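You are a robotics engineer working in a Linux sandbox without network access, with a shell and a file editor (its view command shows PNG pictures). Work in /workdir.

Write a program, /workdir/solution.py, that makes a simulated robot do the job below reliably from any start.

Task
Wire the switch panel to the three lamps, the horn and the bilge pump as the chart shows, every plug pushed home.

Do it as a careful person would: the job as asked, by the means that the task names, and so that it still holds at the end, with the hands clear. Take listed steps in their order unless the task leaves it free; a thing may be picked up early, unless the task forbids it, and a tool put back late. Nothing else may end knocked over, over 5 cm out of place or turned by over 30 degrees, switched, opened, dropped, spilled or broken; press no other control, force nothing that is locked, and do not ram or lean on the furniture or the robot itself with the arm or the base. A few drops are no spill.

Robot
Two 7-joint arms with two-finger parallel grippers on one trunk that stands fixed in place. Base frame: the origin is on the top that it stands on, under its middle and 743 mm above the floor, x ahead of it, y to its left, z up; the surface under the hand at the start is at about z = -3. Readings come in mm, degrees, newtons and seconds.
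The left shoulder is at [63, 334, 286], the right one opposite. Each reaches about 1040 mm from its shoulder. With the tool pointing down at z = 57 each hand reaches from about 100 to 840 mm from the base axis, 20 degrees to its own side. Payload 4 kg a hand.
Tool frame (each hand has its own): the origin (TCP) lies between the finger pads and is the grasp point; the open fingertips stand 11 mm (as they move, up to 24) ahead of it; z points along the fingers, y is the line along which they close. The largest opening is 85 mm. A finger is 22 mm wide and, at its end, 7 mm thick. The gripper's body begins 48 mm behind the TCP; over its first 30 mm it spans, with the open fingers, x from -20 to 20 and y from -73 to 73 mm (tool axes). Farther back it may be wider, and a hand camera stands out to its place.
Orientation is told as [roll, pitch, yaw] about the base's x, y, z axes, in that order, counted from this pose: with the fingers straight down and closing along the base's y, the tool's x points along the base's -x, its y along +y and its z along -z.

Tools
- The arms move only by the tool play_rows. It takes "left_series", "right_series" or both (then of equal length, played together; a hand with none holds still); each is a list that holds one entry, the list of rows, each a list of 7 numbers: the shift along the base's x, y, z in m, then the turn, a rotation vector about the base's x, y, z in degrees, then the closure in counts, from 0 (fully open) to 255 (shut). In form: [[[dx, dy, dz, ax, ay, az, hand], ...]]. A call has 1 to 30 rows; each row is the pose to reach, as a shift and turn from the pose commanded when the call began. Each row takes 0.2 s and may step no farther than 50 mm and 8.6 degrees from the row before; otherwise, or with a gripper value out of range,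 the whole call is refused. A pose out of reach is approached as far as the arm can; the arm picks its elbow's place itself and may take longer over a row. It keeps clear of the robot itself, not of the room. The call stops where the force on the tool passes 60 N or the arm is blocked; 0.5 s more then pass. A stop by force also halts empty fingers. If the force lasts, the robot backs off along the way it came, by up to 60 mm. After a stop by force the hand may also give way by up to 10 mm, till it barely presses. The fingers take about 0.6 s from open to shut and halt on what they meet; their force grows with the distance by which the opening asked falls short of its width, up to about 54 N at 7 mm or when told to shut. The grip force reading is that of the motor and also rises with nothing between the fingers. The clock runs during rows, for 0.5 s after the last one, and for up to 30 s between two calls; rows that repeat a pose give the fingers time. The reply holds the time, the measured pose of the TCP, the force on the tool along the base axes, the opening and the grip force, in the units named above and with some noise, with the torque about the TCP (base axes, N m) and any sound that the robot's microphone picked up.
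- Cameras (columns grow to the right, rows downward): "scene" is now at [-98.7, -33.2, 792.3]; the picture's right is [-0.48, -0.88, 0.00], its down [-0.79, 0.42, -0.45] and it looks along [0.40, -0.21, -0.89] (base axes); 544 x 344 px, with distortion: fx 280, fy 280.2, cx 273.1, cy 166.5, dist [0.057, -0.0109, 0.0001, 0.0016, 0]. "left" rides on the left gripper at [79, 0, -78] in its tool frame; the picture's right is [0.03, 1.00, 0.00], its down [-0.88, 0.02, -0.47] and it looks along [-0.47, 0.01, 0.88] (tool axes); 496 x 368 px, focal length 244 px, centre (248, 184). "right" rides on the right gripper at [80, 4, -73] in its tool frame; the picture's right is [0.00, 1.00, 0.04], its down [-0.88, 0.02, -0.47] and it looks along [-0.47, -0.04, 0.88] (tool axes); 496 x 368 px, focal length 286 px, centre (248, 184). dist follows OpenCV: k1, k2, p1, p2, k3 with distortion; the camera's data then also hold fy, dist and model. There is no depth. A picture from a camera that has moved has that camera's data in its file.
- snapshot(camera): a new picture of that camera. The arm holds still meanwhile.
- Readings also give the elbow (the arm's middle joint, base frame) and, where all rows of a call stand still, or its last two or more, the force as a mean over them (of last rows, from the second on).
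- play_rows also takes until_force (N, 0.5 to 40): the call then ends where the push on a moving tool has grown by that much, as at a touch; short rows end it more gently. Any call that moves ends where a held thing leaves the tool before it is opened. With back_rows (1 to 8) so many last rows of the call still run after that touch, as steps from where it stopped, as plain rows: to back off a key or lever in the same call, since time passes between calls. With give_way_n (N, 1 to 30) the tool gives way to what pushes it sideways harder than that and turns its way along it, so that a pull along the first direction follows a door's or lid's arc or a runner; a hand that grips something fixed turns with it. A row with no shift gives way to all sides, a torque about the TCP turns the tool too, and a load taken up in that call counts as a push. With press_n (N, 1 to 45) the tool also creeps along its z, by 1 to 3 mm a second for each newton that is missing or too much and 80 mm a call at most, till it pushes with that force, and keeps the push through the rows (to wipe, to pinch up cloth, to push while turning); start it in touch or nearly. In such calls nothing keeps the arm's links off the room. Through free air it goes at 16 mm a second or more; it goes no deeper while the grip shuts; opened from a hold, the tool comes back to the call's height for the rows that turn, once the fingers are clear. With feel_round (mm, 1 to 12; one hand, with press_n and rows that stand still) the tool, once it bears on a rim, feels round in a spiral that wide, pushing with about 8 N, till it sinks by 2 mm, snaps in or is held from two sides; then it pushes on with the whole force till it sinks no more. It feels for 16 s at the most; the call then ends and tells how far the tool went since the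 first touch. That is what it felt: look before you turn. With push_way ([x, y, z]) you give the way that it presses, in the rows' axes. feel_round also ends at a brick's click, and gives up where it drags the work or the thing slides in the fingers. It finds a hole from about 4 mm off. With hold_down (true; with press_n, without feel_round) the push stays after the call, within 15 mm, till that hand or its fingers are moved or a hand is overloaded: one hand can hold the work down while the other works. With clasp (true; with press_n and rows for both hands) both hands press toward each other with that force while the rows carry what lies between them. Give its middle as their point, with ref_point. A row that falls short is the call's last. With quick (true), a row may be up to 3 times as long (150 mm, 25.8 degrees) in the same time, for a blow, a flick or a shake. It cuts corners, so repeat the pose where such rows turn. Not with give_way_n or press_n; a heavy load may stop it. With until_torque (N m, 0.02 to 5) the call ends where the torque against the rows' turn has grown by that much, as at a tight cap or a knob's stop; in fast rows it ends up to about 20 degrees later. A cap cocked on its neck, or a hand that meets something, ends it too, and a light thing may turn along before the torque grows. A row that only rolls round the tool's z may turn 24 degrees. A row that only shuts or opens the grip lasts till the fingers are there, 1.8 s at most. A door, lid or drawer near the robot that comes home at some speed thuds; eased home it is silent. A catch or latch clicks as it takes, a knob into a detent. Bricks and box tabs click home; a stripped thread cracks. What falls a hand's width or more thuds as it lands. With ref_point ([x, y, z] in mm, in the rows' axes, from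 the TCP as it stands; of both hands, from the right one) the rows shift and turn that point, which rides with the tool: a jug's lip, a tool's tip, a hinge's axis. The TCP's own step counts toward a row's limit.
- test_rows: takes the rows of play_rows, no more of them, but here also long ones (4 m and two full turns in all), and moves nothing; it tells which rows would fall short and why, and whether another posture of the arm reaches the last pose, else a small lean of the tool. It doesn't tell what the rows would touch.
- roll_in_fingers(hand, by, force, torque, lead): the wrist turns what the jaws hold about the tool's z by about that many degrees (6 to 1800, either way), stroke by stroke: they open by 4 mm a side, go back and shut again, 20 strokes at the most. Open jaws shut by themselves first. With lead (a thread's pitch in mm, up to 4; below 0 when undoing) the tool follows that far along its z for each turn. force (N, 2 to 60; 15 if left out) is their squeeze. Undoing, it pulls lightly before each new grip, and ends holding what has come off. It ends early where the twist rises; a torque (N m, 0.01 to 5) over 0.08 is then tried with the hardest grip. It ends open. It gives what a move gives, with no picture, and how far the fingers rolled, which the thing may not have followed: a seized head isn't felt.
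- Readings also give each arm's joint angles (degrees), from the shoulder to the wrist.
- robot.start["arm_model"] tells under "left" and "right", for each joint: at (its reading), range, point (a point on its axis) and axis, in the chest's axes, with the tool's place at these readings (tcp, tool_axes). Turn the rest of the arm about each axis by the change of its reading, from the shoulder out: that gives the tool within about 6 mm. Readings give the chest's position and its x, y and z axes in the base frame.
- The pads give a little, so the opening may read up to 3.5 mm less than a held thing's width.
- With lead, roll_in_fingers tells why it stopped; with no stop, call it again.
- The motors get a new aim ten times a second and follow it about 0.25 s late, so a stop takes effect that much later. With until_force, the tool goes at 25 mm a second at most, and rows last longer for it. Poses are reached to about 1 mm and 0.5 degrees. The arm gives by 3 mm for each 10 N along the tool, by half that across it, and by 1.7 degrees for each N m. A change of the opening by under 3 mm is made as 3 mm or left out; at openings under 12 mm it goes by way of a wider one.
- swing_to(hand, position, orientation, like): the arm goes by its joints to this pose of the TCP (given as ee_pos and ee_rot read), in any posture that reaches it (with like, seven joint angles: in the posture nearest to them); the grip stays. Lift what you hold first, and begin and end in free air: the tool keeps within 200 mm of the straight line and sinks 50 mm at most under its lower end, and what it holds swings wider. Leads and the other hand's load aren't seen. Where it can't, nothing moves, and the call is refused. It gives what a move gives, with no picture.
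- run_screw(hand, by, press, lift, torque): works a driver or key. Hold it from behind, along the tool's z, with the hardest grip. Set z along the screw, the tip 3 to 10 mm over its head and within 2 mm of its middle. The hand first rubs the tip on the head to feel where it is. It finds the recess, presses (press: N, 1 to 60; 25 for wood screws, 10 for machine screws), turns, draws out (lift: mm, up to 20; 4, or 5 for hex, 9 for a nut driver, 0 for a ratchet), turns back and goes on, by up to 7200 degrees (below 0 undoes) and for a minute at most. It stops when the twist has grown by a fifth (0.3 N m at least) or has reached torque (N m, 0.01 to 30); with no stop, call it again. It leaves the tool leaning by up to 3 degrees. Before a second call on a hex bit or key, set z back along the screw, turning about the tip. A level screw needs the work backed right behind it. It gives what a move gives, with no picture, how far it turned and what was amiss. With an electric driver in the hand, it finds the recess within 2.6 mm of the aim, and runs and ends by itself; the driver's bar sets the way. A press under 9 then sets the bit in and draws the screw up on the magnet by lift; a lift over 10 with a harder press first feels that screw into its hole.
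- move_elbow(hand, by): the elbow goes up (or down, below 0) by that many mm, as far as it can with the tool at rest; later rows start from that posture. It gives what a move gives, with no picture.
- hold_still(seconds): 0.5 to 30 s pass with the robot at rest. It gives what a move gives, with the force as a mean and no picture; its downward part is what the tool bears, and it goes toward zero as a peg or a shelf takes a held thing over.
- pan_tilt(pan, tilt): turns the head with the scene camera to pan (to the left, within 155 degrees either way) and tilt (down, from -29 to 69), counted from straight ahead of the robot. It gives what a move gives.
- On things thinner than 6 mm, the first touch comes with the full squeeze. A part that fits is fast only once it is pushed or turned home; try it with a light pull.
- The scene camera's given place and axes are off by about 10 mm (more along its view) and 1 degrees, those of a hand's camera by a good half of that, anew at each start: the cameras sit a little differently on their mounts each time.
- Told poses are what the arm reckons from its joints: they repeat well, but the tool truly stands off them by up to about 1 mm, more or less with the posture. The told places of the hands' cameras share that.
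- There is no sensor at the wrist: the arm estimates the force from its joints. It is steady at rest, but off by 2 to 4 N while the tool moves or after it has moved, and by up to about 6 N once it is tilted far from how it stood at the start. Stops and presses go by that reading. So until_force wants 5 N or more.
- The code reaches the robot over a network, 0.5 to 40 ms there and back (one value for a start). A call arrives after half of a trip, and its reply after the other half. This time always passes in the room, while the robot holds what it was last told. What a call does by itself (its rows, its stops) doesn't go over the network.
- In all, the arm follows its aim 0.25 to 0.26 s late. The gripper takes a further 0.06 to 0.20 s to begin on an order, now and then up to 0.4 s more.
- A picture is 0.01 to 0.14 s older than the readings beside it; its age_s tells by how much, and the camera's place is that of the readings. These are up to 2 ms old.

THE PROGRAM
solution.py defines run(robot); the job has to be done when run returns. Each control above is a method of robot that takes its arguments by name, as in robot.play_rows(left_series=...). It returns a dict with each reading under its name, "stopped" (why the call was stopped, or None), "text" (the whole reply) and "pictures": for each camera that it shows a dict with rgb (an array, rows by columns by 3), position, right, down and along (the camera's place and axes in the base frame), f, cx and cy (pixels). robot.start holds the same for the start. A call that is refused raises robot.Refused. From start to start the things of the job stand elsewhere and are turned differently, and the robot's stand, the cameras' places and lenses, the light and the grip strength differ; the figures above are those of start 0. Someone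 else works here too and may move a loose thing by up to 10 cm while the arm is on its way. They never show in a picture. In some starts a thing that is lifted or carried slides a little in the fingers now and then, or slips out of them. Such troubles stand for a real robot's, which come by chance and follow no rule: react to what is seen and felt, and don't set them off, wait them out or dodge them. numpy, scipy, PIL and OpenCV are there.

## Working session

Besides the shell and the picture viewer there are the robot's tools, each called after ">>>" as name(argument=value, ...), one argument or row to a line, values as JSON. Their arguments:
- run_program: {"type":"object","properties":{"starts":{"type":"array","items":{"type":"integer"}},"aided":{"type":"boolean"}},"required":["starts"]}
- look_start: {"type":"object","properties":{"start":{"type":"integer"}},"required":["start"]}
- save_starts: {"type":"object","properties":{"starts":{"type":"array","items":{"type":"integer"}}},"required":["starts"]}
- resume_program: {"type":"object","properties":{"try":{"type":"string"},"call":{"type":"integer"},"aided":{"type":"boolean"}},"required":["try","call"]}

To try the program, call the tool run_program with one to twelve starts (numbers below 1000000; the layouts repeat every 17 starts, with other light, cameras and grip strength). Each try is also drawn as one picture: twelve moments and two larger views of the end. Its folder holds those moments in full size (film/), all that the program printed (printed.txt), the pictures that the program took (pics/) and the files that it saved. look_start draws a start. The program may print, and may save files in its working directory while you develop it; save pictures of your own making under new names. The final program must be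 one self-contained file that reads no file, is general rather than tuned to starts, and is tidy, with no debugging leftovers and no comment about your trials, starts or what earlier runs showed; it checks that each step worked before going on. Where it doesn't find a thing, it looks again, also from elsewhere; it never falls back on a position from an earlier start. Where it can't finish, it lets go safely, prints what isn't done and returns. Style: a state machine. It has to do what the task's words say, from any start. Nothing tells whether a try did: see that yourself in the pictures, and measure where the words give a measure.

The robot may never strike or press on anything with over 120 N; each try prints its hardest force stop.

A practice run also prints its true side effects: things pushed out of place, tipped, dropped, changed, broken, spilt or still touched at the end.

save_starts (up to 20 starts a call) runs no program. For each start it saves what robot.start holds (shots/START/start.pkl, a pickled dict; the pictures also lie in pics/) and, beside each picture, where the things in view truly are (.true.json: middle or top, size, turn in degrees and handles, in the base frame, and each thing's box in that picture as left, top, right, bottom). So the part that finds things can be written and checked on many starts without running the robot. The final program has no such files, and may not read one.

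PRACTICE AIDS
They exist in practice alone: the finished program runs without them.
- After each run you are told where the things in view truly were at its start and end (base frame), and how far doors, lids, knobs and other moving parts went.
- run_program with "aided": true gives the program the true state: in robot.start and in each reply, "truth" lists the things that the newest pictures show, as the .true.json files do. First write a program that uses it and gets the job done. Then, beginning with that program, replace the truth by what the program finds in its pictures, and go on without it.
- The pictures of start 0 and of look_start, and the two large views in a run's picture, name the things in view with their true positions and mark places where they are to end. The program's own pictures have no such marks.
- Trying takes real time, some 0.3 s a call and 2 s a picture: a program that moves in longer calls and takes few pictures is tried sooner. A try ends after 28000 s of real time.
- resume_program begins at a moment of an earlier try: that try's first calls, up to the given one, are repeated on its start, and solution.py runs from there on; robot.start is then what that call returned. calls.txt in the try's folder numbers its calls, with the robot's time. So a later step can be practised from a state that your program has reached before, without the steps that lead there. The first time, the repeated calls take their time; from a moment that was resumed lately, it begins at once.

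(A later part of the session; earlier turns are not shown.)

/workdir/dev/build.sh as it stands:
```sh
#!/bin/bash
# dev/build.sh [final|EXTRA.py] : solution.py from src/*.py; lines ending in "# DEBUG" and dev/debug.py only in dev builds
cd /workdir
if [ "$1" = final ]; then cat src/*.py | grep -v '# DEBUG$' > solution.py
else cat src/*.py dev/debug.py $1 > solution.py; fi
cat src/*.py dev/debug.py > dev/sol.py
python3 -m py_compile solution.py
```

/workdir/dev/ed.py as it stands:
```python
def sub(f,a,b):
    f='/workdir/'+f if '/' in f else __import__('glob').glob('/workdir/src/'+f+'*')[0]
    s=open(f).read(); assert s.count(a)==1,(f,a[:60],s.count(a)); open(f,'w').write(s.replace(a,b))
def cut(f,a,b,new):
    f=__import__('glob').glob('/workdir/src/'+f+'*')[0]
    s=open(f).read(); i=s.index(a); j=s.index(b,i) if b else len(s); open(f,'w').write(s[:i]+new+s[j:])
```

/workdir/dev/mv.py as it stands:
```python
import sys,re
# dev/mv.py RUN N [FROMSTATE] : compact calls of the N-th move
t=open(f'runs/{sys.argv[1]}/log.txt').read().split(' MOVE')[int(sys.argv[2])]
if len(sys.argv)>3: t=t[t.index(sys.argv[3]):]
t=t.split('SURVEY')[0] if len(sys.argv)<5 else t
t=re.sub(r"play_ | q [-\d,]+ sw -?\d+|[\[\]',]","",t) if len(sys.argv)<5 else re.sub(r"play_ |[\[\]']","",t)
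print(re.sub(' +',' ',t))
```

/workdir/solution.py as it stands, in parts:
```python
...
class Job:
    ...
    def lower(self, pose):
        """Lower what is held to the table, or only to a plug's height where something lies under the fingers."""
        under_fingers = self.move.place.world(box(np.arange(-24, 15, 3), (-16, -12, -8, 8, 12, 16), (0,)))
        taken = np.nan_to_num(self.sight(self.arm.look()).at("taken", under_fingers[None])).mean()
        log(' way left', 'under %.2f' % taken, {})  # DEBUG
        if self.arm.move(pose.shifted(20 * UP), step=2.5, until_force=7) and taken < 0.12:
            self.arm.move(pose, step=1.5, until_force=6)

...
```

```bash
cd /workdir; for m in 5 9; do python3 dev/mv.py 040_start86734 $m | grep " fit\| held" | cut -c1-110;  python3 dev/mv.py 040_start86734 $m | grep -B1 CARRY | head -1; done; python3 dev/mv.py 040_start86826 17 | grep -A3 " fit" | cut -c1-100; python3 dev/top.py 040_start86734:4,8 040_start86826:16 040_start86899:8 20 470 && cp view/sv.png view/a.png && python3 dev/top.py 040_start86807:14,15,17,18 -250 200 && python3 -c "
import cv2,numpy as np
cv2.imwrite('view/sv.png',np.vstack([cv2.imread('view/a.png')[:230],cv2.imread('view/sv.png')]))"
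```

```text
 fit r(-773098 h-179 p0 L0.64) 
 held -4.5 0. 18.8 seen dx -1.2 L0.53 
 #222 t400.7 r 387.2 -42.1 54.7 -4.7 8.1 -0.9 F -2.2 1.3 -1.2 g 15.2 press_n feel_round push_way stopped in ro
 #197 t344.9 r 336.1 172.4 23.7 0.1 0.3 -179.0 F -0.6 1.5 0.2 g 15.2 
 fit r(-1683628 h143 p0 L0.63) 
 held -1.5 0. 18.9 seen dx -2.0 L0.61 
 #368 t659.6 r 243.1 226.1 23.7 0.1 0.2 142.9 F 0.3 2.2 0.9 g 15.2 
 fit y(-1102497 h64 p0 L0.86) 
 #555 t925.2 r 383.6 213.8 76.0 0.0 0.1 54.2 F -1.2 1.2 0.9 g 28.8 
 #556 t928.0 r 383.8 213.7 25.1 0.0 0.1 54.3 F -0.3 1.7 1.8 g 29.1 until_force 
 #557 t929.3 r 384.0 213.3 28.2 -0.1 -0.1 54.0 F 0.6 -3.0 5.0 g 2.4 
```

View /workdir/view/sv.png

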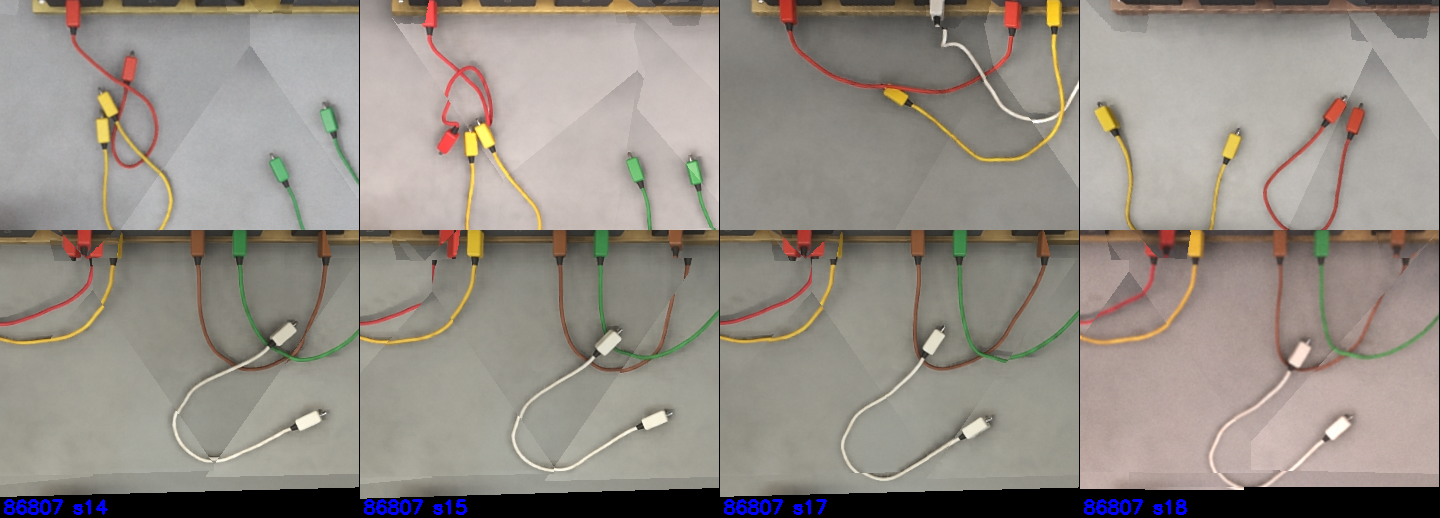

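```bash
cd /workdir && dev/build.sh final && wc -l solution.py && awk 'length>120{print FILENAME": "FNR": "length}' solution.py; grep -n "DEBUG\|truth\|open(\|pickle\|log(\|keep(\|print(" solution.py; python3 - <<'EOF'
import ast,re
s=open('/workdir/solution.py').read();t=ast.parse(s)
names=[n.name for n in ast.walk(t) if isinstance(n,(ast.FunctionDef,ast.ClassDef))]+[x.id for n in t.body if isinstance(n,ast.Assign) for g in n.targets for x in ast.walk(g) if isinstance(x,ast.Name)]+[a.asname or a.name for n in t.body if isinstance(n,(ast.Import,ast.ImportFrom)) for a in n.names]
print('used once:',[n for n in names if len(re.findall(r'\b'+n+r'\b',s))<2])
for f in ast.walk(t):
    if isinstance(f,ast.FunctionDef):
        st={n.id for n in ast.walk(f) if isinstance(n,ast.Name) and isinstance(n.ctx,ast.Store)}|{a.arg for a in f.args.args};ld={n.id for n in ast.walk(f) if isinstance(n,ast.Name) and isinstance(n.ctx,ast.Load)}
        if st-ld-{'_','self'}: print('unused',f.name,st-ld-{'_','self'})
EOF
grep -n "#" solution.py | grep -v -- "-----\|# ----" | cut -c1-170; diff <(cat old/v8/solution.py) solution.py | grep -c '^[<>]'; sed -n '/def lay_down/,/def recover/p' solution.py
```

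```text
1846 solution.py
733:    return np.log((rgb[..., ::2] + 0.02) / (rgb[..., 1:2] + 0.02))
1528:            print(f"Not wired: {', '.join(unwired)}. Last setback: {self.last_trouble}.")
1530:            print("All five leads are wired.")
used once: ['locate', 'calibrate', 'grasp', 'carry', 'find_hole', 'release', 'lay_down', 'recover', 'finish']
165:# The arms' bases and the mast, and how far ahead a hand passes them however it is turned.
167:# The elbow's swivel for reaching the whole table, and for a push that the wrist's joints have to share.
431:        # Stops leave the robot's aim slightly off the one kept here; the readings pull it back.
532:# The board's nominal shape; its place, its heading and the size of its blocks are measured.
725:# Colours as logarithms of (red / green, blue / green) under neutral light.
727:# About where the chart's column of names stands in the board frame, and how steeply the chart rises.
729:SAME_WORD = 0.66  # The least correlation between two prints of one word.
829:# A plug at its nominal size. Its frame has its origin in the body's middle and x along the pin.
831:# For each colour, the range of its hue and the vividness at which it begins to count and counts in full.
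850:        hue += 20 * np.minimum(vividness, 1) ** 2 * (np.abs(hue + 30) < 20)  # Brown is never as vivid as red.
937:        if colour != "white":  # Only the top of a white plug stands out from the table.
1045:SETTLING = (-1.0, 0.0, 0.7)  # How a plug shifts as the pads close on it, in tool axes.
1046:LOOP_MARGIN = 30.0  # A plug this far from a wired lead's loop lies free.
1047:# Places of the fingers along a plug: those that leave its front free to go home, and those that only move it.
1287:            # The cord must not cross itself, and the twin must not end up under this plug.
1469:# A plug's way home while its pin is just clear of the face, and once it has sunk into the hole.
1471:# Views of the panel that fix the board and a hand's camera: heading from the board's, roll, pitch, distance.
1474:# Views of the table before the board, and more for when a plug is not found: x, y, pitch.
1727:        # A plug that lies on an edge is held across its diagonal, and a cord all but vanishes in the pads.
122
    def lay_down(self):
        """Leave what is held at a free place on the table."""
        grip, arm = self.move.grip, self.arm
        place = self.pose_for(self.move.place).shifted(2 * UP)
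        if self.move.dragged:
            arrived = self.draw_along(arm.pose.shifted(6 * UP), place.shifted(4 * UP))
        else:
            back = min(-50 - self.board.local(arm.position)[0], 0) * along(self.board.heading)
            if back.any():
                arm.move(arm.pose.shifted(back), step=5.0, until_force=40)
                self.rig.sounds = ""
            height = self.height(CARRY_HEIGHT + GRIP_DEPTH)
            arrived = self.draw_along(*arm.across(arm.pose.at_height(height), place.at_height(height)), step=2.5)
            if arrived:
                self.lower(place)
        self.tried.append(grip)
        self.let_go(HOVER if arrived else CLEAR_OF_CORDS)
        return State.SURVEY

    def recover(self):
```

```bash
cd /workdir && python3 - <<'EOF'
import sys; sys.path.insert(0,'dev')
from ed import *
sub('70','"""Lower what is held to the table, or only to a plug\'s height where something lies under the fingers."""','"""Lower what is held to the table or the first touch, but stay above anything seen under the fingers."""')
EOF
dev/build.sh final && awk 'length>120' solution.py | wc -l && mkdir -p old/v11 && cp -r src solution.py old/v11/ && for s in 119017 138097 153189 170133 209869 255022 340190 425228 510198 680166 850373 935029; do ls -d runs/*_start$s shots/$s 2>/dev/null; done
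```

```text
0
```

>>> run_program(
  starts=[119017,138097,153189,170133,209869,255022,340190,425228,510198,680166,850373,935029],
)

```text
start 119017: the program ran to its end; ended at 925 s after 550 calls; force stops 0; side effects: none; picture: runs/041_start119017/film.png
truly, at the start (base frame, mm): red lead middle [217.0, 86.0, 3.0]; red plug middle [300.0, 69.0, 5.0], turned -107.0 degrees; red plug middle [323.0, 81.0, 6.0], turned -109.0 degrees; yellow lead middle [231.0, 151.0, 2.0]; yellow plug middle [301.0, 213.0, 5.0], turned -70.0 degrees; yellow plug middle [326.0, 198.0, 5.0], turned -47.0 degrees; white lead middle [270.0, -247.0, 0.0]; white plug middle [338.0, -158.0, 5.0], turned -50.0 degrees; white plug middle [377.0, -232.0, 5.0], turned -67.0 degrees; brown lead middle [219.0, -389.0, 0.0]; brown plug middle [294.0, -359.0, 5.0], turned -94.0 degrees; brown plug middle [333.0, -365.0, 5.0], turned -69.0 degrees; green lead middle [271.0, -64.0, 0.0]; green plug middle [373.0, -19.0, 5.0], turned -80.0 degrees; green plug middle [372.0, -103.0, 5.0], turned -95.0 degrees; wiring chart middle [653.0, -86.0, 141.0], turned -88.0 degrees
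truly, at the end (base frame, mm): red lead middle [340.0, 95.0, 20.0]; red plug middle [395.0, -41.0, 34.0], turned -93.0 degrees; red plug middle [394.0, 238.0, 34.0], turned -87.0 degrees; yellow lead middle [311.0, 30.0, 24.0]; yellow plug middle [395.0, 149.0, 34.0], turned -89.0 degrees; yellow plug middle [396.0, -89.0, 33.0], turned -92.0 degrees; white lead middle [305.0, -38.0, 16.0]; white plug middle [396.0, 58.0, 34.0], turned -89.0 degrees; white plug middle [397.0, -135.0, 34.0], turned -93.0 degrees; brown lead middle [301.0, -258.0, 15.0]; brown plug middle [398.0, -184.0, 34.0], turned -89.0 degrees; brown plug middle [398.0, -331.0, 33.0], turned -90.0 degrees; green lead middle [329.0, -322.0, 21.0]; green plug middle [397.0, -230.0, 34.0], turned -90.0 degrees; green plug middle [399.0, -426.0, 33.0], turned -91.0 degrees
All five leads are wired.

start 138097: the program ran to its end; ended at 742 s after 476 calls; force stops 0; side effects: none; picture: runs/041_start138097/film.png
truly, at the start (base frame, mm): red lead middle [199.0, -15.0, -2.0]; red plug middle [305.0, 15.0, 0.0], turned -97.0 degrees; red plug middle [286.0, -38.0, 0.0], turned -64.0 degrees; yellow lead middle [185.0, 166.0, -5.0]; yellow plug middle [288.0, 178.0, 0.0], turned -94.0 degrees; yellow plug middle [282.0, 112.0, 0.0], turned -105.0 degrees; white lead middle [212.0, -160.0, -5.0]; white plug middle [342.0, -166.0, 0.0], turned -98.0 degrees; white plug middle [256.0, -255.0, 0.0], turned -133.0 degrees; brown lead middle [167.0, -453.0, -5.0]; brown plug middle [193.0, -347.0, 0.0], turned -24.0 degrees; brown plug middle [235.0, -376.0, 0.0], turned -26.0 degrees; green lead middle [208.0, -47.0, -2.0]; green plug middle [298.0, -112.0, 0.0],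 turned -134.0 degrees; green plug middle [260.0, -117.0, 0.0], turned -157.0 degrees; wiring chart middle [639.0, -163.0, 153.0], turned -101.0 degrees
truly, at the end (base frame, mm): red lead middle [338.0, 59.0, 15.0]; red plug middle [434.0, 183.0, 30.0], turned -100.0 degrees; red plug middle [379.0, -87.0, 30.0], turned -100.0 degrees; yellow lead middle [310.0, -4.0, 12.0]; yellow plug middle [416.0, 95.0, 30.0], turned -101.0 degrees; yellow plug middle [369.0, -135.0, 30.0], turned -103.0 degrees; white lead middle [288.0, -72.0, 10.0]; white plug middle [397.0, 6.0, 29.0], turned -100.0 degrees; white plug middle [359.0, -184.0, 30.0], turned -102.0 degrees; brown lead middle [239.0, -285.0, 11.0]; brown plug middle [349.0, -234.0, 30.0], turned -101.0 degrees; brown plug middle [320.0, -375.0, 30.0], turned -102.0 degrees; green lead middle [228.0, -356.0, 16.0]; green plug middle [339.0, -282.0, 31.0], turned -101.0 degrees; green plug middle [302.0, -469.0, 29.0], turned -102.0 degrees
All five leads are wired.

start 153189: the program ran to its end; ended at 708 s after 432 calls; force stops 0; side effects: none; picture: runs/041_start153189/film.png
truly, at the start (base frame, mm): red lead middle [727.0, 118.0, -6.0]; red plug middle [719.0, 10.0, -2.0], turned 148.0 degrees; red plug middle [680.0, 39.0, -2.0], turned 138.0 degrees; yellow lead middle [824.0, 286.0, -6.0]; yellow plug middle [825.0, 171.0, -2.0], turned 168.0 degrees; yellow plug middle [737.0, 218.0, -2.0], turned 144.0 degrees; white lead middle [294.0, 74.0, -6.0]; white plug middle [396.0, 68.0, -2.0], turned -109.0 degrees; white plug middle [360.0, -28.0, -2.0], turned -126.0 degrees; brown lead middle [179.0, 122.0, -6.0]; brown plug middle [227.0, 22.0, -2.0], turned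 -166.0 degrees; brown plug middle [142.0, 17.0, -2.0], turned 176.0 degrees; green lead middle [517.0, 134.0, -6.0]; green plug middle [625.0, 71.0, -2.0], turned -135.0 degrees; green plug middle [490.0, 16.0, -2.0], turned -177.0 degrees; wiring chart middle [577.0, -254.0, 132.0], turned -170.0 degrees
truly, at the end (base frame, mm): red lead middle [717.0, 68.0, 14.0]; red plug middle [863.0, 15.0, 27.0], turned -173.0 degrees; red plug middle [587.0, -16.0, 27.0], turned -174.0 degrees; yellow lead middle [646.0, 75.0, 14.0]; yellow plug middle [774.0, 5.0, 27.0], turned -173.0 degrees; yellow plug middle [539.0, -22.0, 27.0], turned -174.0 degrees; white lead middle [582.0, 75.0, 9.0]; white plug middle [684.0, -5.0, 27.0], turned -173.0 degrees; white plug middle [491.0, -27.0, 27.0], turned -174.0 degrees; brown lead middle [360.0, 56.0, 8.0]; brown plug middle [443.0, -33.0, 27.0], turned -173.0 degrees; brown plug middle [297.0, -49.0, 27.0], turned -174.0 degrees; green lead middle [288.0, 43.0, 11.0]; green plug middle [395.0, -38.0, 26.0], turned -173.0 degrees; green plug middle [203.0, -60.0, 27.0], turned -174.0 degrees; wiring chart middle [577.0, -254.0, 132.0], turned -170.0 degrees
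All five leads are wired.

start 170133: the program ran to its end; ended at 90 s after 79 calls; force stops 0; side effects: none; picture: runs/041_start170133/film.png
truly, at the start (base frame, mm): red lead middle [515.0, 113.0, -1.0]; red plug middle [595.0, 58.0, 1.0], turned -143.0 degrees; red plug middle [570.0, 29.0, 3.0], turned -153.0 degrees; yellow lead middle [781.0, 232.0, -3.0]; yellow plug middle [741.0, 141.0, 1.0], turned 135.0 degrees; yellow plug middle [686.0, 170.0, 1.0], turned 136.0 degrees; white lead middle [296.0, 82.0, -2.0]; white plug middle [395.0, 33.0, 1.0], turned -131.0 degrees; white plug middle [346.0, -11.0, 1.0], turned -128.0 degrees; brown lead middle [211.0, 82.0, -3.0]; brown plug middle [255.0, -12.0, 1.0], turned -171.0 degrees; brown plug middle [196.0, -27.0, 1.0], turned -179.0 degrees; green lead middle [458.0, 86.0, -2.0]; green plug middle [503.0, -10.0, 1.0], turned -153.0 degrees; green plug middle [436.0, -18.0, 1.0], turned 179.0 degrees; wiring chart middle [551.0, -272.0, 155.0], turned -174.0 degrees
truly, at the end (base frame, mm): red lead middle [515.0, 113.0, -1.0]; red plug middle [595.0, 58.0, 1.0], turned -143.0 degrees; red plug middle [570.0, 29.0, 3.0], turned -153.0 degrees; yellow lead middle [781.0, 232.0, -3.0]; yellow plug middle [741.0, 141.0, 1.0], turned 135.0 degrees; yellow plug middle [686.0, 170.0, 1.0], turned 136.0 degrees; white lead middle [296.0, 82.0, -2.0]; white plug middle [395.0, 33.0, 1.0], turned -131.0 degrees; white plug middle [346.0, -11.0, 1.0], turned -128.0 degrees; brown lead middle [211.0, 82.0, -3.0]; brown plug middle [255.0, -12.0, 1.0], turned -171.0 degrees; brown plug middle [196.0, -27.0, 1.0], turned -179.0 degrees; green lead middle [458.0, 86.0, -2.0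]; green plug middle [503.0, -10.0, 1.0], turned -153.0 degrees; green plug middle [436.0, -18.0, 1.0], turned 179.0 degrees; wiring chart middle [551.0, -272.0, 155.0], turned -174.0 degrees
Not wired: red, yellow, white, brown, green. Last setback: the right hand did not get there.

start 209869: the program ran to its end; ended at 866 s after 540 calls; force stops 0; side effects: none; picture: runs/041_start209869/film.png
truly, at the start (base frame, mm): red lead middle [644.0, 226.0, -4.0]; red plug middle [719.0, 143.0, 0.0], turned -163.0 degrees; red plug middle [584.0, 111.0, 0.0], turned 164.0 degrees; yellow lead middle [752.0, 263.0, -4.0]; yellow plug middle [804.0, 191.0, 0.0], turned -160.0 degrees; yellow plug middle [758.0, 144.0, 0.0], turned -169.0 degrees; white lead middle [340.0, 106.0, -4.0]; white plug middle [403.0, 4.0, 0.0], turned -159.0 degrees; white plug middle [331.0, 14.0, 0.0], turned -159.0 degrees; brown lead middle [211.0, 114.0, -4.0]; brown plug middle [250.0, 8.0, 0.0], turned -172.0 degrees; brown plug middle [195.0, 17.0, 0.0], turned -170.0 degrees; green lead middle [414.0, 193.0, -4.0]; green plug middle [511.0, 125.0, 0.0], turned -139.0 degrees; green plug middle [454.0, 114.0, 0.0], turned -126.0 degrees; wiring chart middle [605.0, -220.0, 142.0], turned -167.0 degrees
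truly, at the end (base frame, mm): red lead middle [695.0, 130.0, 15.0]; red plug middle [846.0, 96.0, 29.0], turned -164.0 degrees; red plug middle [576.0, 27.0, 28.0], turned -169.0 degrees; yellow lead middle [624.0, 124.0, 13.0]; yellow plug middle [760.0, 74.0, 29.0], turned -165.0 degrees; yellow plug middle [530.0, 14.0, 29.0], turned -166.0 degrees; white lead middle [555.0, 115.0, 11.0]; white plug middle [672.0, 52.0, 29.0], turned -164.0 degrees; white plug middle [484.0, 2.0, 29.0], turned -165.0 degrees; brown lead middle [343.0, 66.0, 11.0]; brown plug middle [438.0, -10.0, 29.0], turned -165.0 degrees; brown plug middle [295.0, -47.0, 29.0], turned -166.0 degrees; green lead middle [275.0, 43.0, 14.0]; green plug middle [393.0, -22.0, 29.0], turned -165.0 degrees; green plug middle [203.0, -71.0, 29.0], turned -166.0 degrees; wiring chart middle [605.0, -220.0, 142.0], turned -167.0 degrees
All five leads are wired.

start 255022: the program ran to its end; ended at 977 s after 582 calls; force stops 0; side effects: none; picture: runs/041_start255022/film.png
truly, at the start (base frame, mm): red lead middle [169.0, 20.0, -5.0]; red plug middle [233.0, 112.0, -1.0], turned -52.0 degrees; red plug middle [263.0, 56.0, -1.0], turned -41.0 degrees; yellow lead middle [238.0, 119.0, -6.0]; yellow plug middle [325.0, 181.0, -1.0], turned -72.0 degrees; yellow plug middle [345.0, 120.0, -1.0], turned -72.0 degrees; white lead middle [270.0, -134.0, -4.0]; white plug middle [378.0, -114.0, -1.0], turned -94.0 degrees; white plug middle [364.0, -177.0, -1.0], turned -95.0 degrees; brown lead middle [292.0, -318.0, -6.0]; brown plug middle [398.0, -303.0, -1.0], turned -90.0 degrees; brown plug middle [387.0, -337.0, -1.0], turned -85.0 degrees; green lead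 middle [265.0, -100.0, -4.0]; green plug middle [318.0, -12.0, -1.0], turned -51.0 degrees; green plug middle [368.0, -57.0, -1.0], turned -52.0 degrees; wiring chart middle [655.0, 50.0, 156.0], turned -72.0 degrees
truly, at the end (base frame, mm): red lead middle [284.0, 175.0, 16.0]; red plug middle [318.0, 327.0, 28.0], turned -75.0 degrees; red plug middle [387.0, 57.0, 28.0], turned -79.0 degrees; yellow lead middle [292.0, 104.0, 10.0]; yellow plug middle [341.0, 240.0, 28.0], turned -75.0 degrees; yellow plug middle [401.0, 11.0, 28.0], turned -76.0 degrees; white lead middle [299.0, 35.0, 11.0]; white plug middle [364.0, 153.0, 28.0], turned -74.0 degrees; white plug middle [413.0, -36.0, 28.0], turned -75.0 degrees; brown lead middle [348.0, -173.0, 9.0]; brown plug middle [425.0, -82.0, 28.0], turned -75.0 degrees; brown plug middle [462.0, -224.0, 28.0], turned -77.0 degrees; green lead middle [370.0, -232.0, 16.0]; green plug middle [437.0, -128.0, 28.0], turned -75.0 degrees; green plug middle [485.0, -315.0, 28.0], turned -93.0 degrees
All five leads are wired.

start 340190: the program ran to its end; ended at 805 s after 483 calls; force stops 0; side effects: none; picture: runs/041_start340190/film.png
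truly, at the start (base frame, mm): red lead middle [139.0, 136.0, -5.0]; red plug middle [265.0, 147.0, 0.0], turned -97.0 degrees; red plug middle [184.0, 21.0, 0.0], turned -141.0 degrees; yellow lead middle [270.0, 63.0, -5.0]; yellow plug middle [347.0, 149.0, 0.0], turned -48.0 degrees; yellow plug middle [370.0, 77.0, 0.0], turned -60.0 degrees; white lead middle [162.0, -171.0, -5.0]; white plug middle [269.0, -138.0, 0.0], turned -89.0 degrees; white plug middle [261.0, -215.0, 0.0], turned -87.0 degrees; brown lead middle [264.0, -320.0, -4.0]; brown plug middle [332.0, -237.0, 0.0], turned -60.0 degrees; brown plug middle [381.0, -323.0, 0.0], turned -91.0 degrees; green lead middle [263.0, 18.0, -2.0]; green plug middle [370.0, 8.0, 0.0], turned -103.0 degrees; green plug middle [352.0, -30.0, 0.0], turned -99.0 degrees; wiring chart middle [638.0, -38.0, 146.0], turned -85.0 degrees
truly, at the end (base frame, mm): red lead middle [305.0, 146.0, 17.0]; red plug middle [370.0, 287.0, 30.0], turned -87.0 degrees; red plug middle [383.0, 12.0, 30.0], turned -88.0 degrees; yellow lead middle [297.0, 76.0, 10.0]; yellow plug middle [374.0, 197.0, 30.0], turned -87.0 degrees; yellow plug middle [385.0, -37.0, 30.0], turned -89.0 degrees; white lead middle [290.0, 7.0, 13.0]; white plug middle [378.0, 107.0, 29.0], turned -86.0 degrees; white plug middle [388.0, -87.0, 30.0], turned -87.0 degrees; brown lead middle [296.0, -217.0, 12.0]; brown plug middle [390.0, -137.0, 30.0], turned -87.0 degrees; brown plug middle [396.0, -282.0, 29.0], turned -89.0 degrees; green lead middle [304.0, -285.0, 11.0]; green plug middle [393.0, -186.0, 30.0], turned -87.0 degrees; green plug middle [401.0, -377.0, 29.0], turned -88.0 degrees
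All five leads are wired.

start 425228: the program ran to its end; ended at 964 s after 594 calls; force stops 0; side effects: none; picture: runs/041_start425228/film.png
truly, at the start (base frame, mm): red lead middle [275.0, 178.0, 0.0]; red plug middle [362.0, 148.0, 2.0], turned -133.0 degrees; red plug middle [347.0, 85.0, 2.0], turned -127.0 degrees; yellow lead middle [292.0, 272.0, -1.0]; yellow plug middle [394.0, 303.0, 2.0], turned -94.0 degrees; yellow plug middle [392.0, 238.0, 2.0], turned -88.0 degrees; white lead middle [252.0, -53.0, -1.0]; white plug middle [357.0, -104.0, 2.0], turned -127.0 degrees; white plug middle [305.0, -129.0, 2.0], turned -122.0 degrees; brown lead middle [242.0, -189.0, -2.0]; brown plug middle [339.0, -242.0, 2.0], turned -142.0 degrees; brown plug middle [269.0, -297.0, 2.0], turned -143.0 degrees; green lead middle [242.0, -23.0, -1.0]; green plug middle [317.0, 41.0, 2.0], turned -72.0 degrees; green plug middle [357.0, -18.0, 2.0], turned -72.0 degrees; wiring chart middle [677.0, -85.0, 141.0], turned -103.0 degrees
truly, at the end (base frame, mm): red lead middle [413.0, 198.0, 15.0]; red plug middle [501.0, 323.0, 30.0], turned -99.0 degrees; red plug middle [452.0, 46.0, 30.0], turned -101.0 degrees; yellow lead middle [384.0, 133.0, 14.0]; yellow plug middle [486.0, 235.0, 30.0], turned -100.0 degrees; yellow plug middle [443.0, 1.0, 30.0], turned -102.0 degrees; white lead middle [362.0, 65.0, 19.0]; white plug middle [470.0, 146.0, 30.0], turned -98.0 degrees; white plug middle [436.0, -45.0, 30.0], turned -100.0 degrees; brown lead middle [319.0, -148.0, 13.0]; brown plug middle [427.0, -91.0, 30.0], turned -99.0 degrees; brown plug middle [401.0, -237.0, 31.0], turned -100.0 degrees; green lead middle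 [312.0, -218.0, 16.0]; green plug middle [419.0, -137.0, 30.0], turned -100.0 degrees; green plug middle [385.0, -331.0, 30.0], turned -100.0 degrees
All five leads are wired.

start 510198: the program ran to its end; ended at 922 s after 545 calls; force stops 0; side effects: none; picture: runs/041_start510198/film.png
truly, at the start (base frame, mm): red lead middle [205.0, 127.0, -4.0]; red plug middle [243.0, 216.0, 1.0], turned -43.0 degrees; red plug middle [282.0, 200.0, 1.0], turned -22.0 degrees; yellow lead middle [250.0, 368.0, -4.0]; yellow plug middle [346.0, 368.0, 1.0], turned -113.0 degrees; yellow plug middle [348.0, 312.0, 1.0], turned -103.0 degrees; white lead middle [196.0, -56.0, -2.0]; white plug middle [289.0, -14.0, 1.0], turned -92.0 degrees; white plug middle [306.0, -98.0, 1.0], turned -95.0 degrees; brown lead middle [124.0, -206.0, -4.0]; brown plug middle [212.0, -172.0, 1.0], turned -85.0 degrees; brown plug middle [233.0, -198.0, 1.0], turned -76.0 degrees; green lead middle [255.0, 19.0, -4.0]; green plug middle [377.0, -4.0, 1.0], turned -110.0 degrees; green plug middle [303.0, -69.0, 1.0], turned -124.0 degrees; wiring chart middle [647.0, 35.0, 143.0], turned -91.0 degrees
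truly, at the end (base frame, mm): red lead middle [339.0, 272.0, 17.0]; red plug middle [415.0, 407.0, 30.0], turned -93.0 degrees; red plug middle [398.0, 127.0, 30.0], turned -94.0 degrees; yellow lead middle [319.0, 204.0, 13.0]; yellow plug middle [409.0, 317.0, 30.0], turned -93.0 degrees; yellow plug middle [395.0, 81.0, 29.0], turned -96.0 degrees; white lead middle [307.0, 136.0, 13.0]; white plug middle [404.0, 227.0, 30.0], turned -92.0 degrees; white plug middle [392.0, 33.0, 30.0], turned -94.0 degrees; brown lead middle [289.0, -82.0, 11.0]; brown plug middle [390.0, -15.0, 29.0], turned -92.0 degrees; brown plug middle [381.0, -162.0, 29.0], turned -94.0 degrees; green lead middle [289.0, -153.0, 15.0]; green plug middle [387.0, -62.0, 30.0], turned -93.0 degrees; green plug middle [376.0, -256.0, 30.0], turned -94.0 degrees
All five leads are wired.

start 680166: the program ran to its end; ended at 2168 s after 1206 calls; force stops 0; side effects: none; picture: runs/041_start680166/film.png
truly, at the start (base frame, mm): red lead middle [207.0, 38.0, 0.0]; red plug middle [238.0, 147.0, 4.0], turned -44.0 degrees; red plug middle [341.0, 28.0, 4.0], turned -91.0 degrees; yellow lead middle [186.0, 216.0, 0.0]; yellow plug middle [275.0, 283.0, 4.0], turned -74.0 degrees; yellow plug middle [294.0, 149.0, 4.0], turned -115.0 degrees; white lead middle [259.0, -162.0, 0.0]; white plug middle [366.0, -177.0, 4.0], turned -111.0 degrees; white plug middle [334.0, -239.0, 4.0], turned -124.0 degrees; brown lead middle [256.0, -387.0, 0.0]; brown plug middle [318.0, -303.0, 4.0], turned -64.0 degrees; brown plug middle [383.0, -400.0, 4.0], turned -84.0 degrees; green lead middle [238.0, -67.0, 0.0]; green plug middle [329.0, -54.0, 4.0], turned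 -112.0 degrees; green plug middle [345.0, -98.0, 4.0], turned -89.0 degrees; wiring chart middle [638.0, -8.0, 148.0], turned -86.0 degrees
truly, at the end (base frame, mm): red lead middle [301.0, 140.0, 18.0]; red plug middle [363.0, 283.0, 33.0], turned -84.0 degrees; red plug middle [378.0, 4.0, 33.0], turned -90.0 degrees; yellow lead middle [292.0, 72.0, 15.0]; yellow plug middle [368.0, 194.0, 33.0], turned -86.0 degrees; yellow plug middle [381.0, -43.0, 33.0], turned -89.0 degrees; white lead middle [366.0, 7.0, 30.0]; white plug middle [373.0, 104.0, 33.0], turned -79.0 degrees; white plug middle [384.0, -90.0, 32.0], turned -177.0 degrees; brown lead middle [294.0, -215.0, 14.0]; brown plug middle [387.0, -137.0, 33.0], turned -86.0 degrees; brown plug middle [395.0, -284.0, 32.0], turned -89.0 degrees; green lead middle [309.0, -272.0, 20.0]; green plug middle [389.0, -184.0, 33.0], turned -87.0 degrees; green plug middle [401.0, -379.0, 33.0], turned -89.0 degrees
All five leads are wired.

start 850373: the program ran to its end; ended at 893 s after 541 calls; force stops 0; side effects: none; picture: runs/041_start850373/film.png
truly, at the start (base frame, mm): red lead middle [198.0, 123.0, -4.0]; red plug middle [300.0, 146.0, -1.0], turned -91.0 degrees; red plug middle [298.0, 102.0, -1.0], turned -87.0 degrees; yellow lead middle [248.0, 268.0, -5.0]; yellow plug middle [359.0, 264.0, -1.0], turned -110.0 degrees; yellow plug middle [328.0, 205.0, -1.0], turned -107.0 degrees; white lead middle [164.0, -164.0, -5.0]; white plug middle [264.0, -148.0, -1.0], turned -102.0 degrees; white plug middle [259.0, -187.0, -1.0], turned -102.0 degrees; brown lead middle [199.0, -228.0, -3.0]; brown plug middle [305.0, -254.0, -1.0], turned -117.0 degrees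; brown plug middle [278.0, -286.0, -1.0], turned -108.0 degrees; green lead middle [220.0, 57.0, -5.0]; green plug middle [346.0, 74.0, -1.0], turned -106.0 degrees; green plug middle [270.0, -49.0, -1.0], turned -144.0 degrees; wiring chart middle [624.0, -26.0, 139.0], turned -101.0 degrees
truly, at the end (base frame, mm): red lead middle [337.0, 193.0, 16.0]; red plug middle [427.0, 320.0, 28.0], turned -98.0 degrees; red plug middle [385.0, 44.0, 27.0], turned -99.0 degrees; yellow lead middle [315.0, 126.0, 9.0]; yellow plug middle [414.0, 231.0, 28.0], turned -98.0 degrees; yellow plug middle [378.0, -3.0, 28.0], turned -99.0 degrees; white lead middle [296.0, 56.0, 9.0]; white plug middle [400.0, 142.0, 28.0], turned -98.0 degrees; white plug middle [371.0, -50.0, 28.0], turned -99.0 degrees; brown lead middle [256.0, -155.0, 9.0]; brown plug middle [363.0, -98.0, 27.0], turned -98.0 degrees; brown plug middle [341.0, -243.0, 28.0], turned -99.0 degrees; green lead middle [250.0, -233.0, 14.0]; green plug middle [356.0, -144.0, 29.0], turned -99.0 degrees; green plug middle [327.0, -337.0, 28.0], turned -99.0 degrees
All five leads are wired.

start 935029: the program ran to its end; ended at 887 s after 542 calls; force stops 0; side effects: none; picture: runs/041_start935029/film.png
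truly, at the start (base frame, mm): red lead middle [210.0, 172.0, -3.0]; red plug middle [306.0, 137.0, 1.0], turned -126.0 degrees; red plug middle [291.0, 110.0, 1.0], turned -110.0 degrees; yellow lead middle [271.0, 263.0, -3.0]; yellow plug middle [360.0, 351.0, 1.0], turned -56.0 degrees; yellow plug middle [376.0, 223.0, 1.0], turned -89.0 degrees; white lead middle [285.0, -126.0, -3.0]; white plug middle [379.0, -107.0, 1.0], turned -99.0 degrees; white plug middle [392.0, -135.0, 1.0], turned -81.0 degrees; brown lead middle [208.0, -238.0, -3.0]; brown plug middle [310.0, -203.0, 1.0], turned -86.0 degrees; brown plug middle [304.0, -238.0, 1.0], turned -67.0 degrees; green lead middle [291.0, 74.0, -3.0]; green plug middle [399.0, 120.0, 1.0], turned -99.0 degrees; green plug middle [374.0, 62.0, 1.0], turned -104.0 degrees; wiring chart middle [666.0, 65.0, 147.0], turned -91.0 degrees
truly, at the end (base frame, mm): red lead middle [347.0, 218.0, 16.0]; red plug middle [420.0, 357.0, 30.0], turned -88.0 degrees; red plug middle [415.0, 79.0, 31.0], turned -92.0 degrees; yellow lead middle [333.0, 150.0, 13.0]; yellow plug middle [418.0, 267.0, 30.0], turned -90.0 degrees; yellow plug middle [414.0, 31.0, 30.0], turned -92.0 degrees; white lead middle [324.0, 83.0, 12.0]; white plug middle [417.0, 178.0, 30.0], turned -91.0 degrees; white plug middle [413.0, -17.0, 31.0], turned -91.0 degrees; brown lead middle [314.0, -136.0, 11.0]; brown plug middle [413.0, -65.0, 30.0], turned -90.0 degrees; brown plug middle [410.0, -212.0, 30.0], turned -92.0 degrees; green lead middle [323.0, -224.0, 15.0]; green plug middle [411.0, -113.0, 31.0], turned -91.0 degrees; green plug middle [408.0, -307.0, 30.0], turned -92.0 degrees
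All five leads are wired.
```

```bash
cd /workdir && cat runs/041_start170133/calls.txt | head -90 && cat runs/041_start170133/printed.txt && ls runs/041_start170133
```

```text
1 0.0 s snapshot
2 15.3 s swing_to
3 16.0 s play_rows
4 17.1 s play_rows
5 17.2 s snapshot
6 19.1 s play_rows
7 20.0 s play_rows
8 20.0 s snapshot
9 22.0 s play_rows
10 22.9 s play_rows
11 22.9 s snapshot
12 24.8 s play_rows
13 25.7 s play_rows
14 25.7 s snapshot
15 27.8 s play_rows
16 28.6 s play_rows
17 28.6 s snapshot
18 30.6 s play_rows
19 31.4 s play_rows
20 31.5 s snapshot
21 33.4 s play_rows
22 34.2 s play_rows
23 34.3 s snapshot
24 36.3 s play_rows
25 37.1 s play_rows
26 37.2 s snapshot
27 39.0 s play_rows
28 40.6 s play_rows
29 40.7 s snapshot
30 42.5 s play_rows
31 43.5 s play_rows
32 43.5 s snapshot
33 45.6 s play_rows
34 46.4 s play_rows
35 46.5 s snapshot
36 48.5 s play_rows
37 49.3 s play_rows
38 49.4 s snapshot
39 51.4 s play_rows
40 52.2 s play_rows
41 52.2 s snapshot
42 54.3 s play_rows
43 55.1 s play_rows
44 55.1 s snapshot
45 57.3 s play_rows
46 58.1 s play_rows
47 58.2 s snapshot
48 60.3 s play_rows
49 61.1 s play_rows
50 61.1 s snapshot
51 63.2 s play_rows
52 64.0 s play_rows
53 64.0 s snapshot
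54 66.2 s play_rows
55 67.0 s play_rows
56 67.0 s snapshot
57 69.2 s play_rows
58 70.0 s play_rows
59 70.0 s snapshot
60 72.0 s play_rows
61 72.8 s play_rows
62 72.8 s snapshot
63 74.8 s play_rows
64 75.6 s play_rows
65 75.7 s snapshot
66 77.8 s play_rows
67 78.6 s play_rows
68 78.7 s snapshot
69 80.8 s play_rows
70 81.6 s play_rows
71 81.7 s snapshot
72 83.7 s play_rows
73 84.5 s play_rows
74 84.5 s snapshot
75 86.5 s play_rows
76 87.3 s play_rows
77 87.3 s snapshot
78 89.3 s play_rows
79 90.1 s play_rows
Not wired: red, yellow, white, brown, green. Last setback: the right hand did not get there.
calls.txt
film
film.png
pics
printed.txt
solution.py
```

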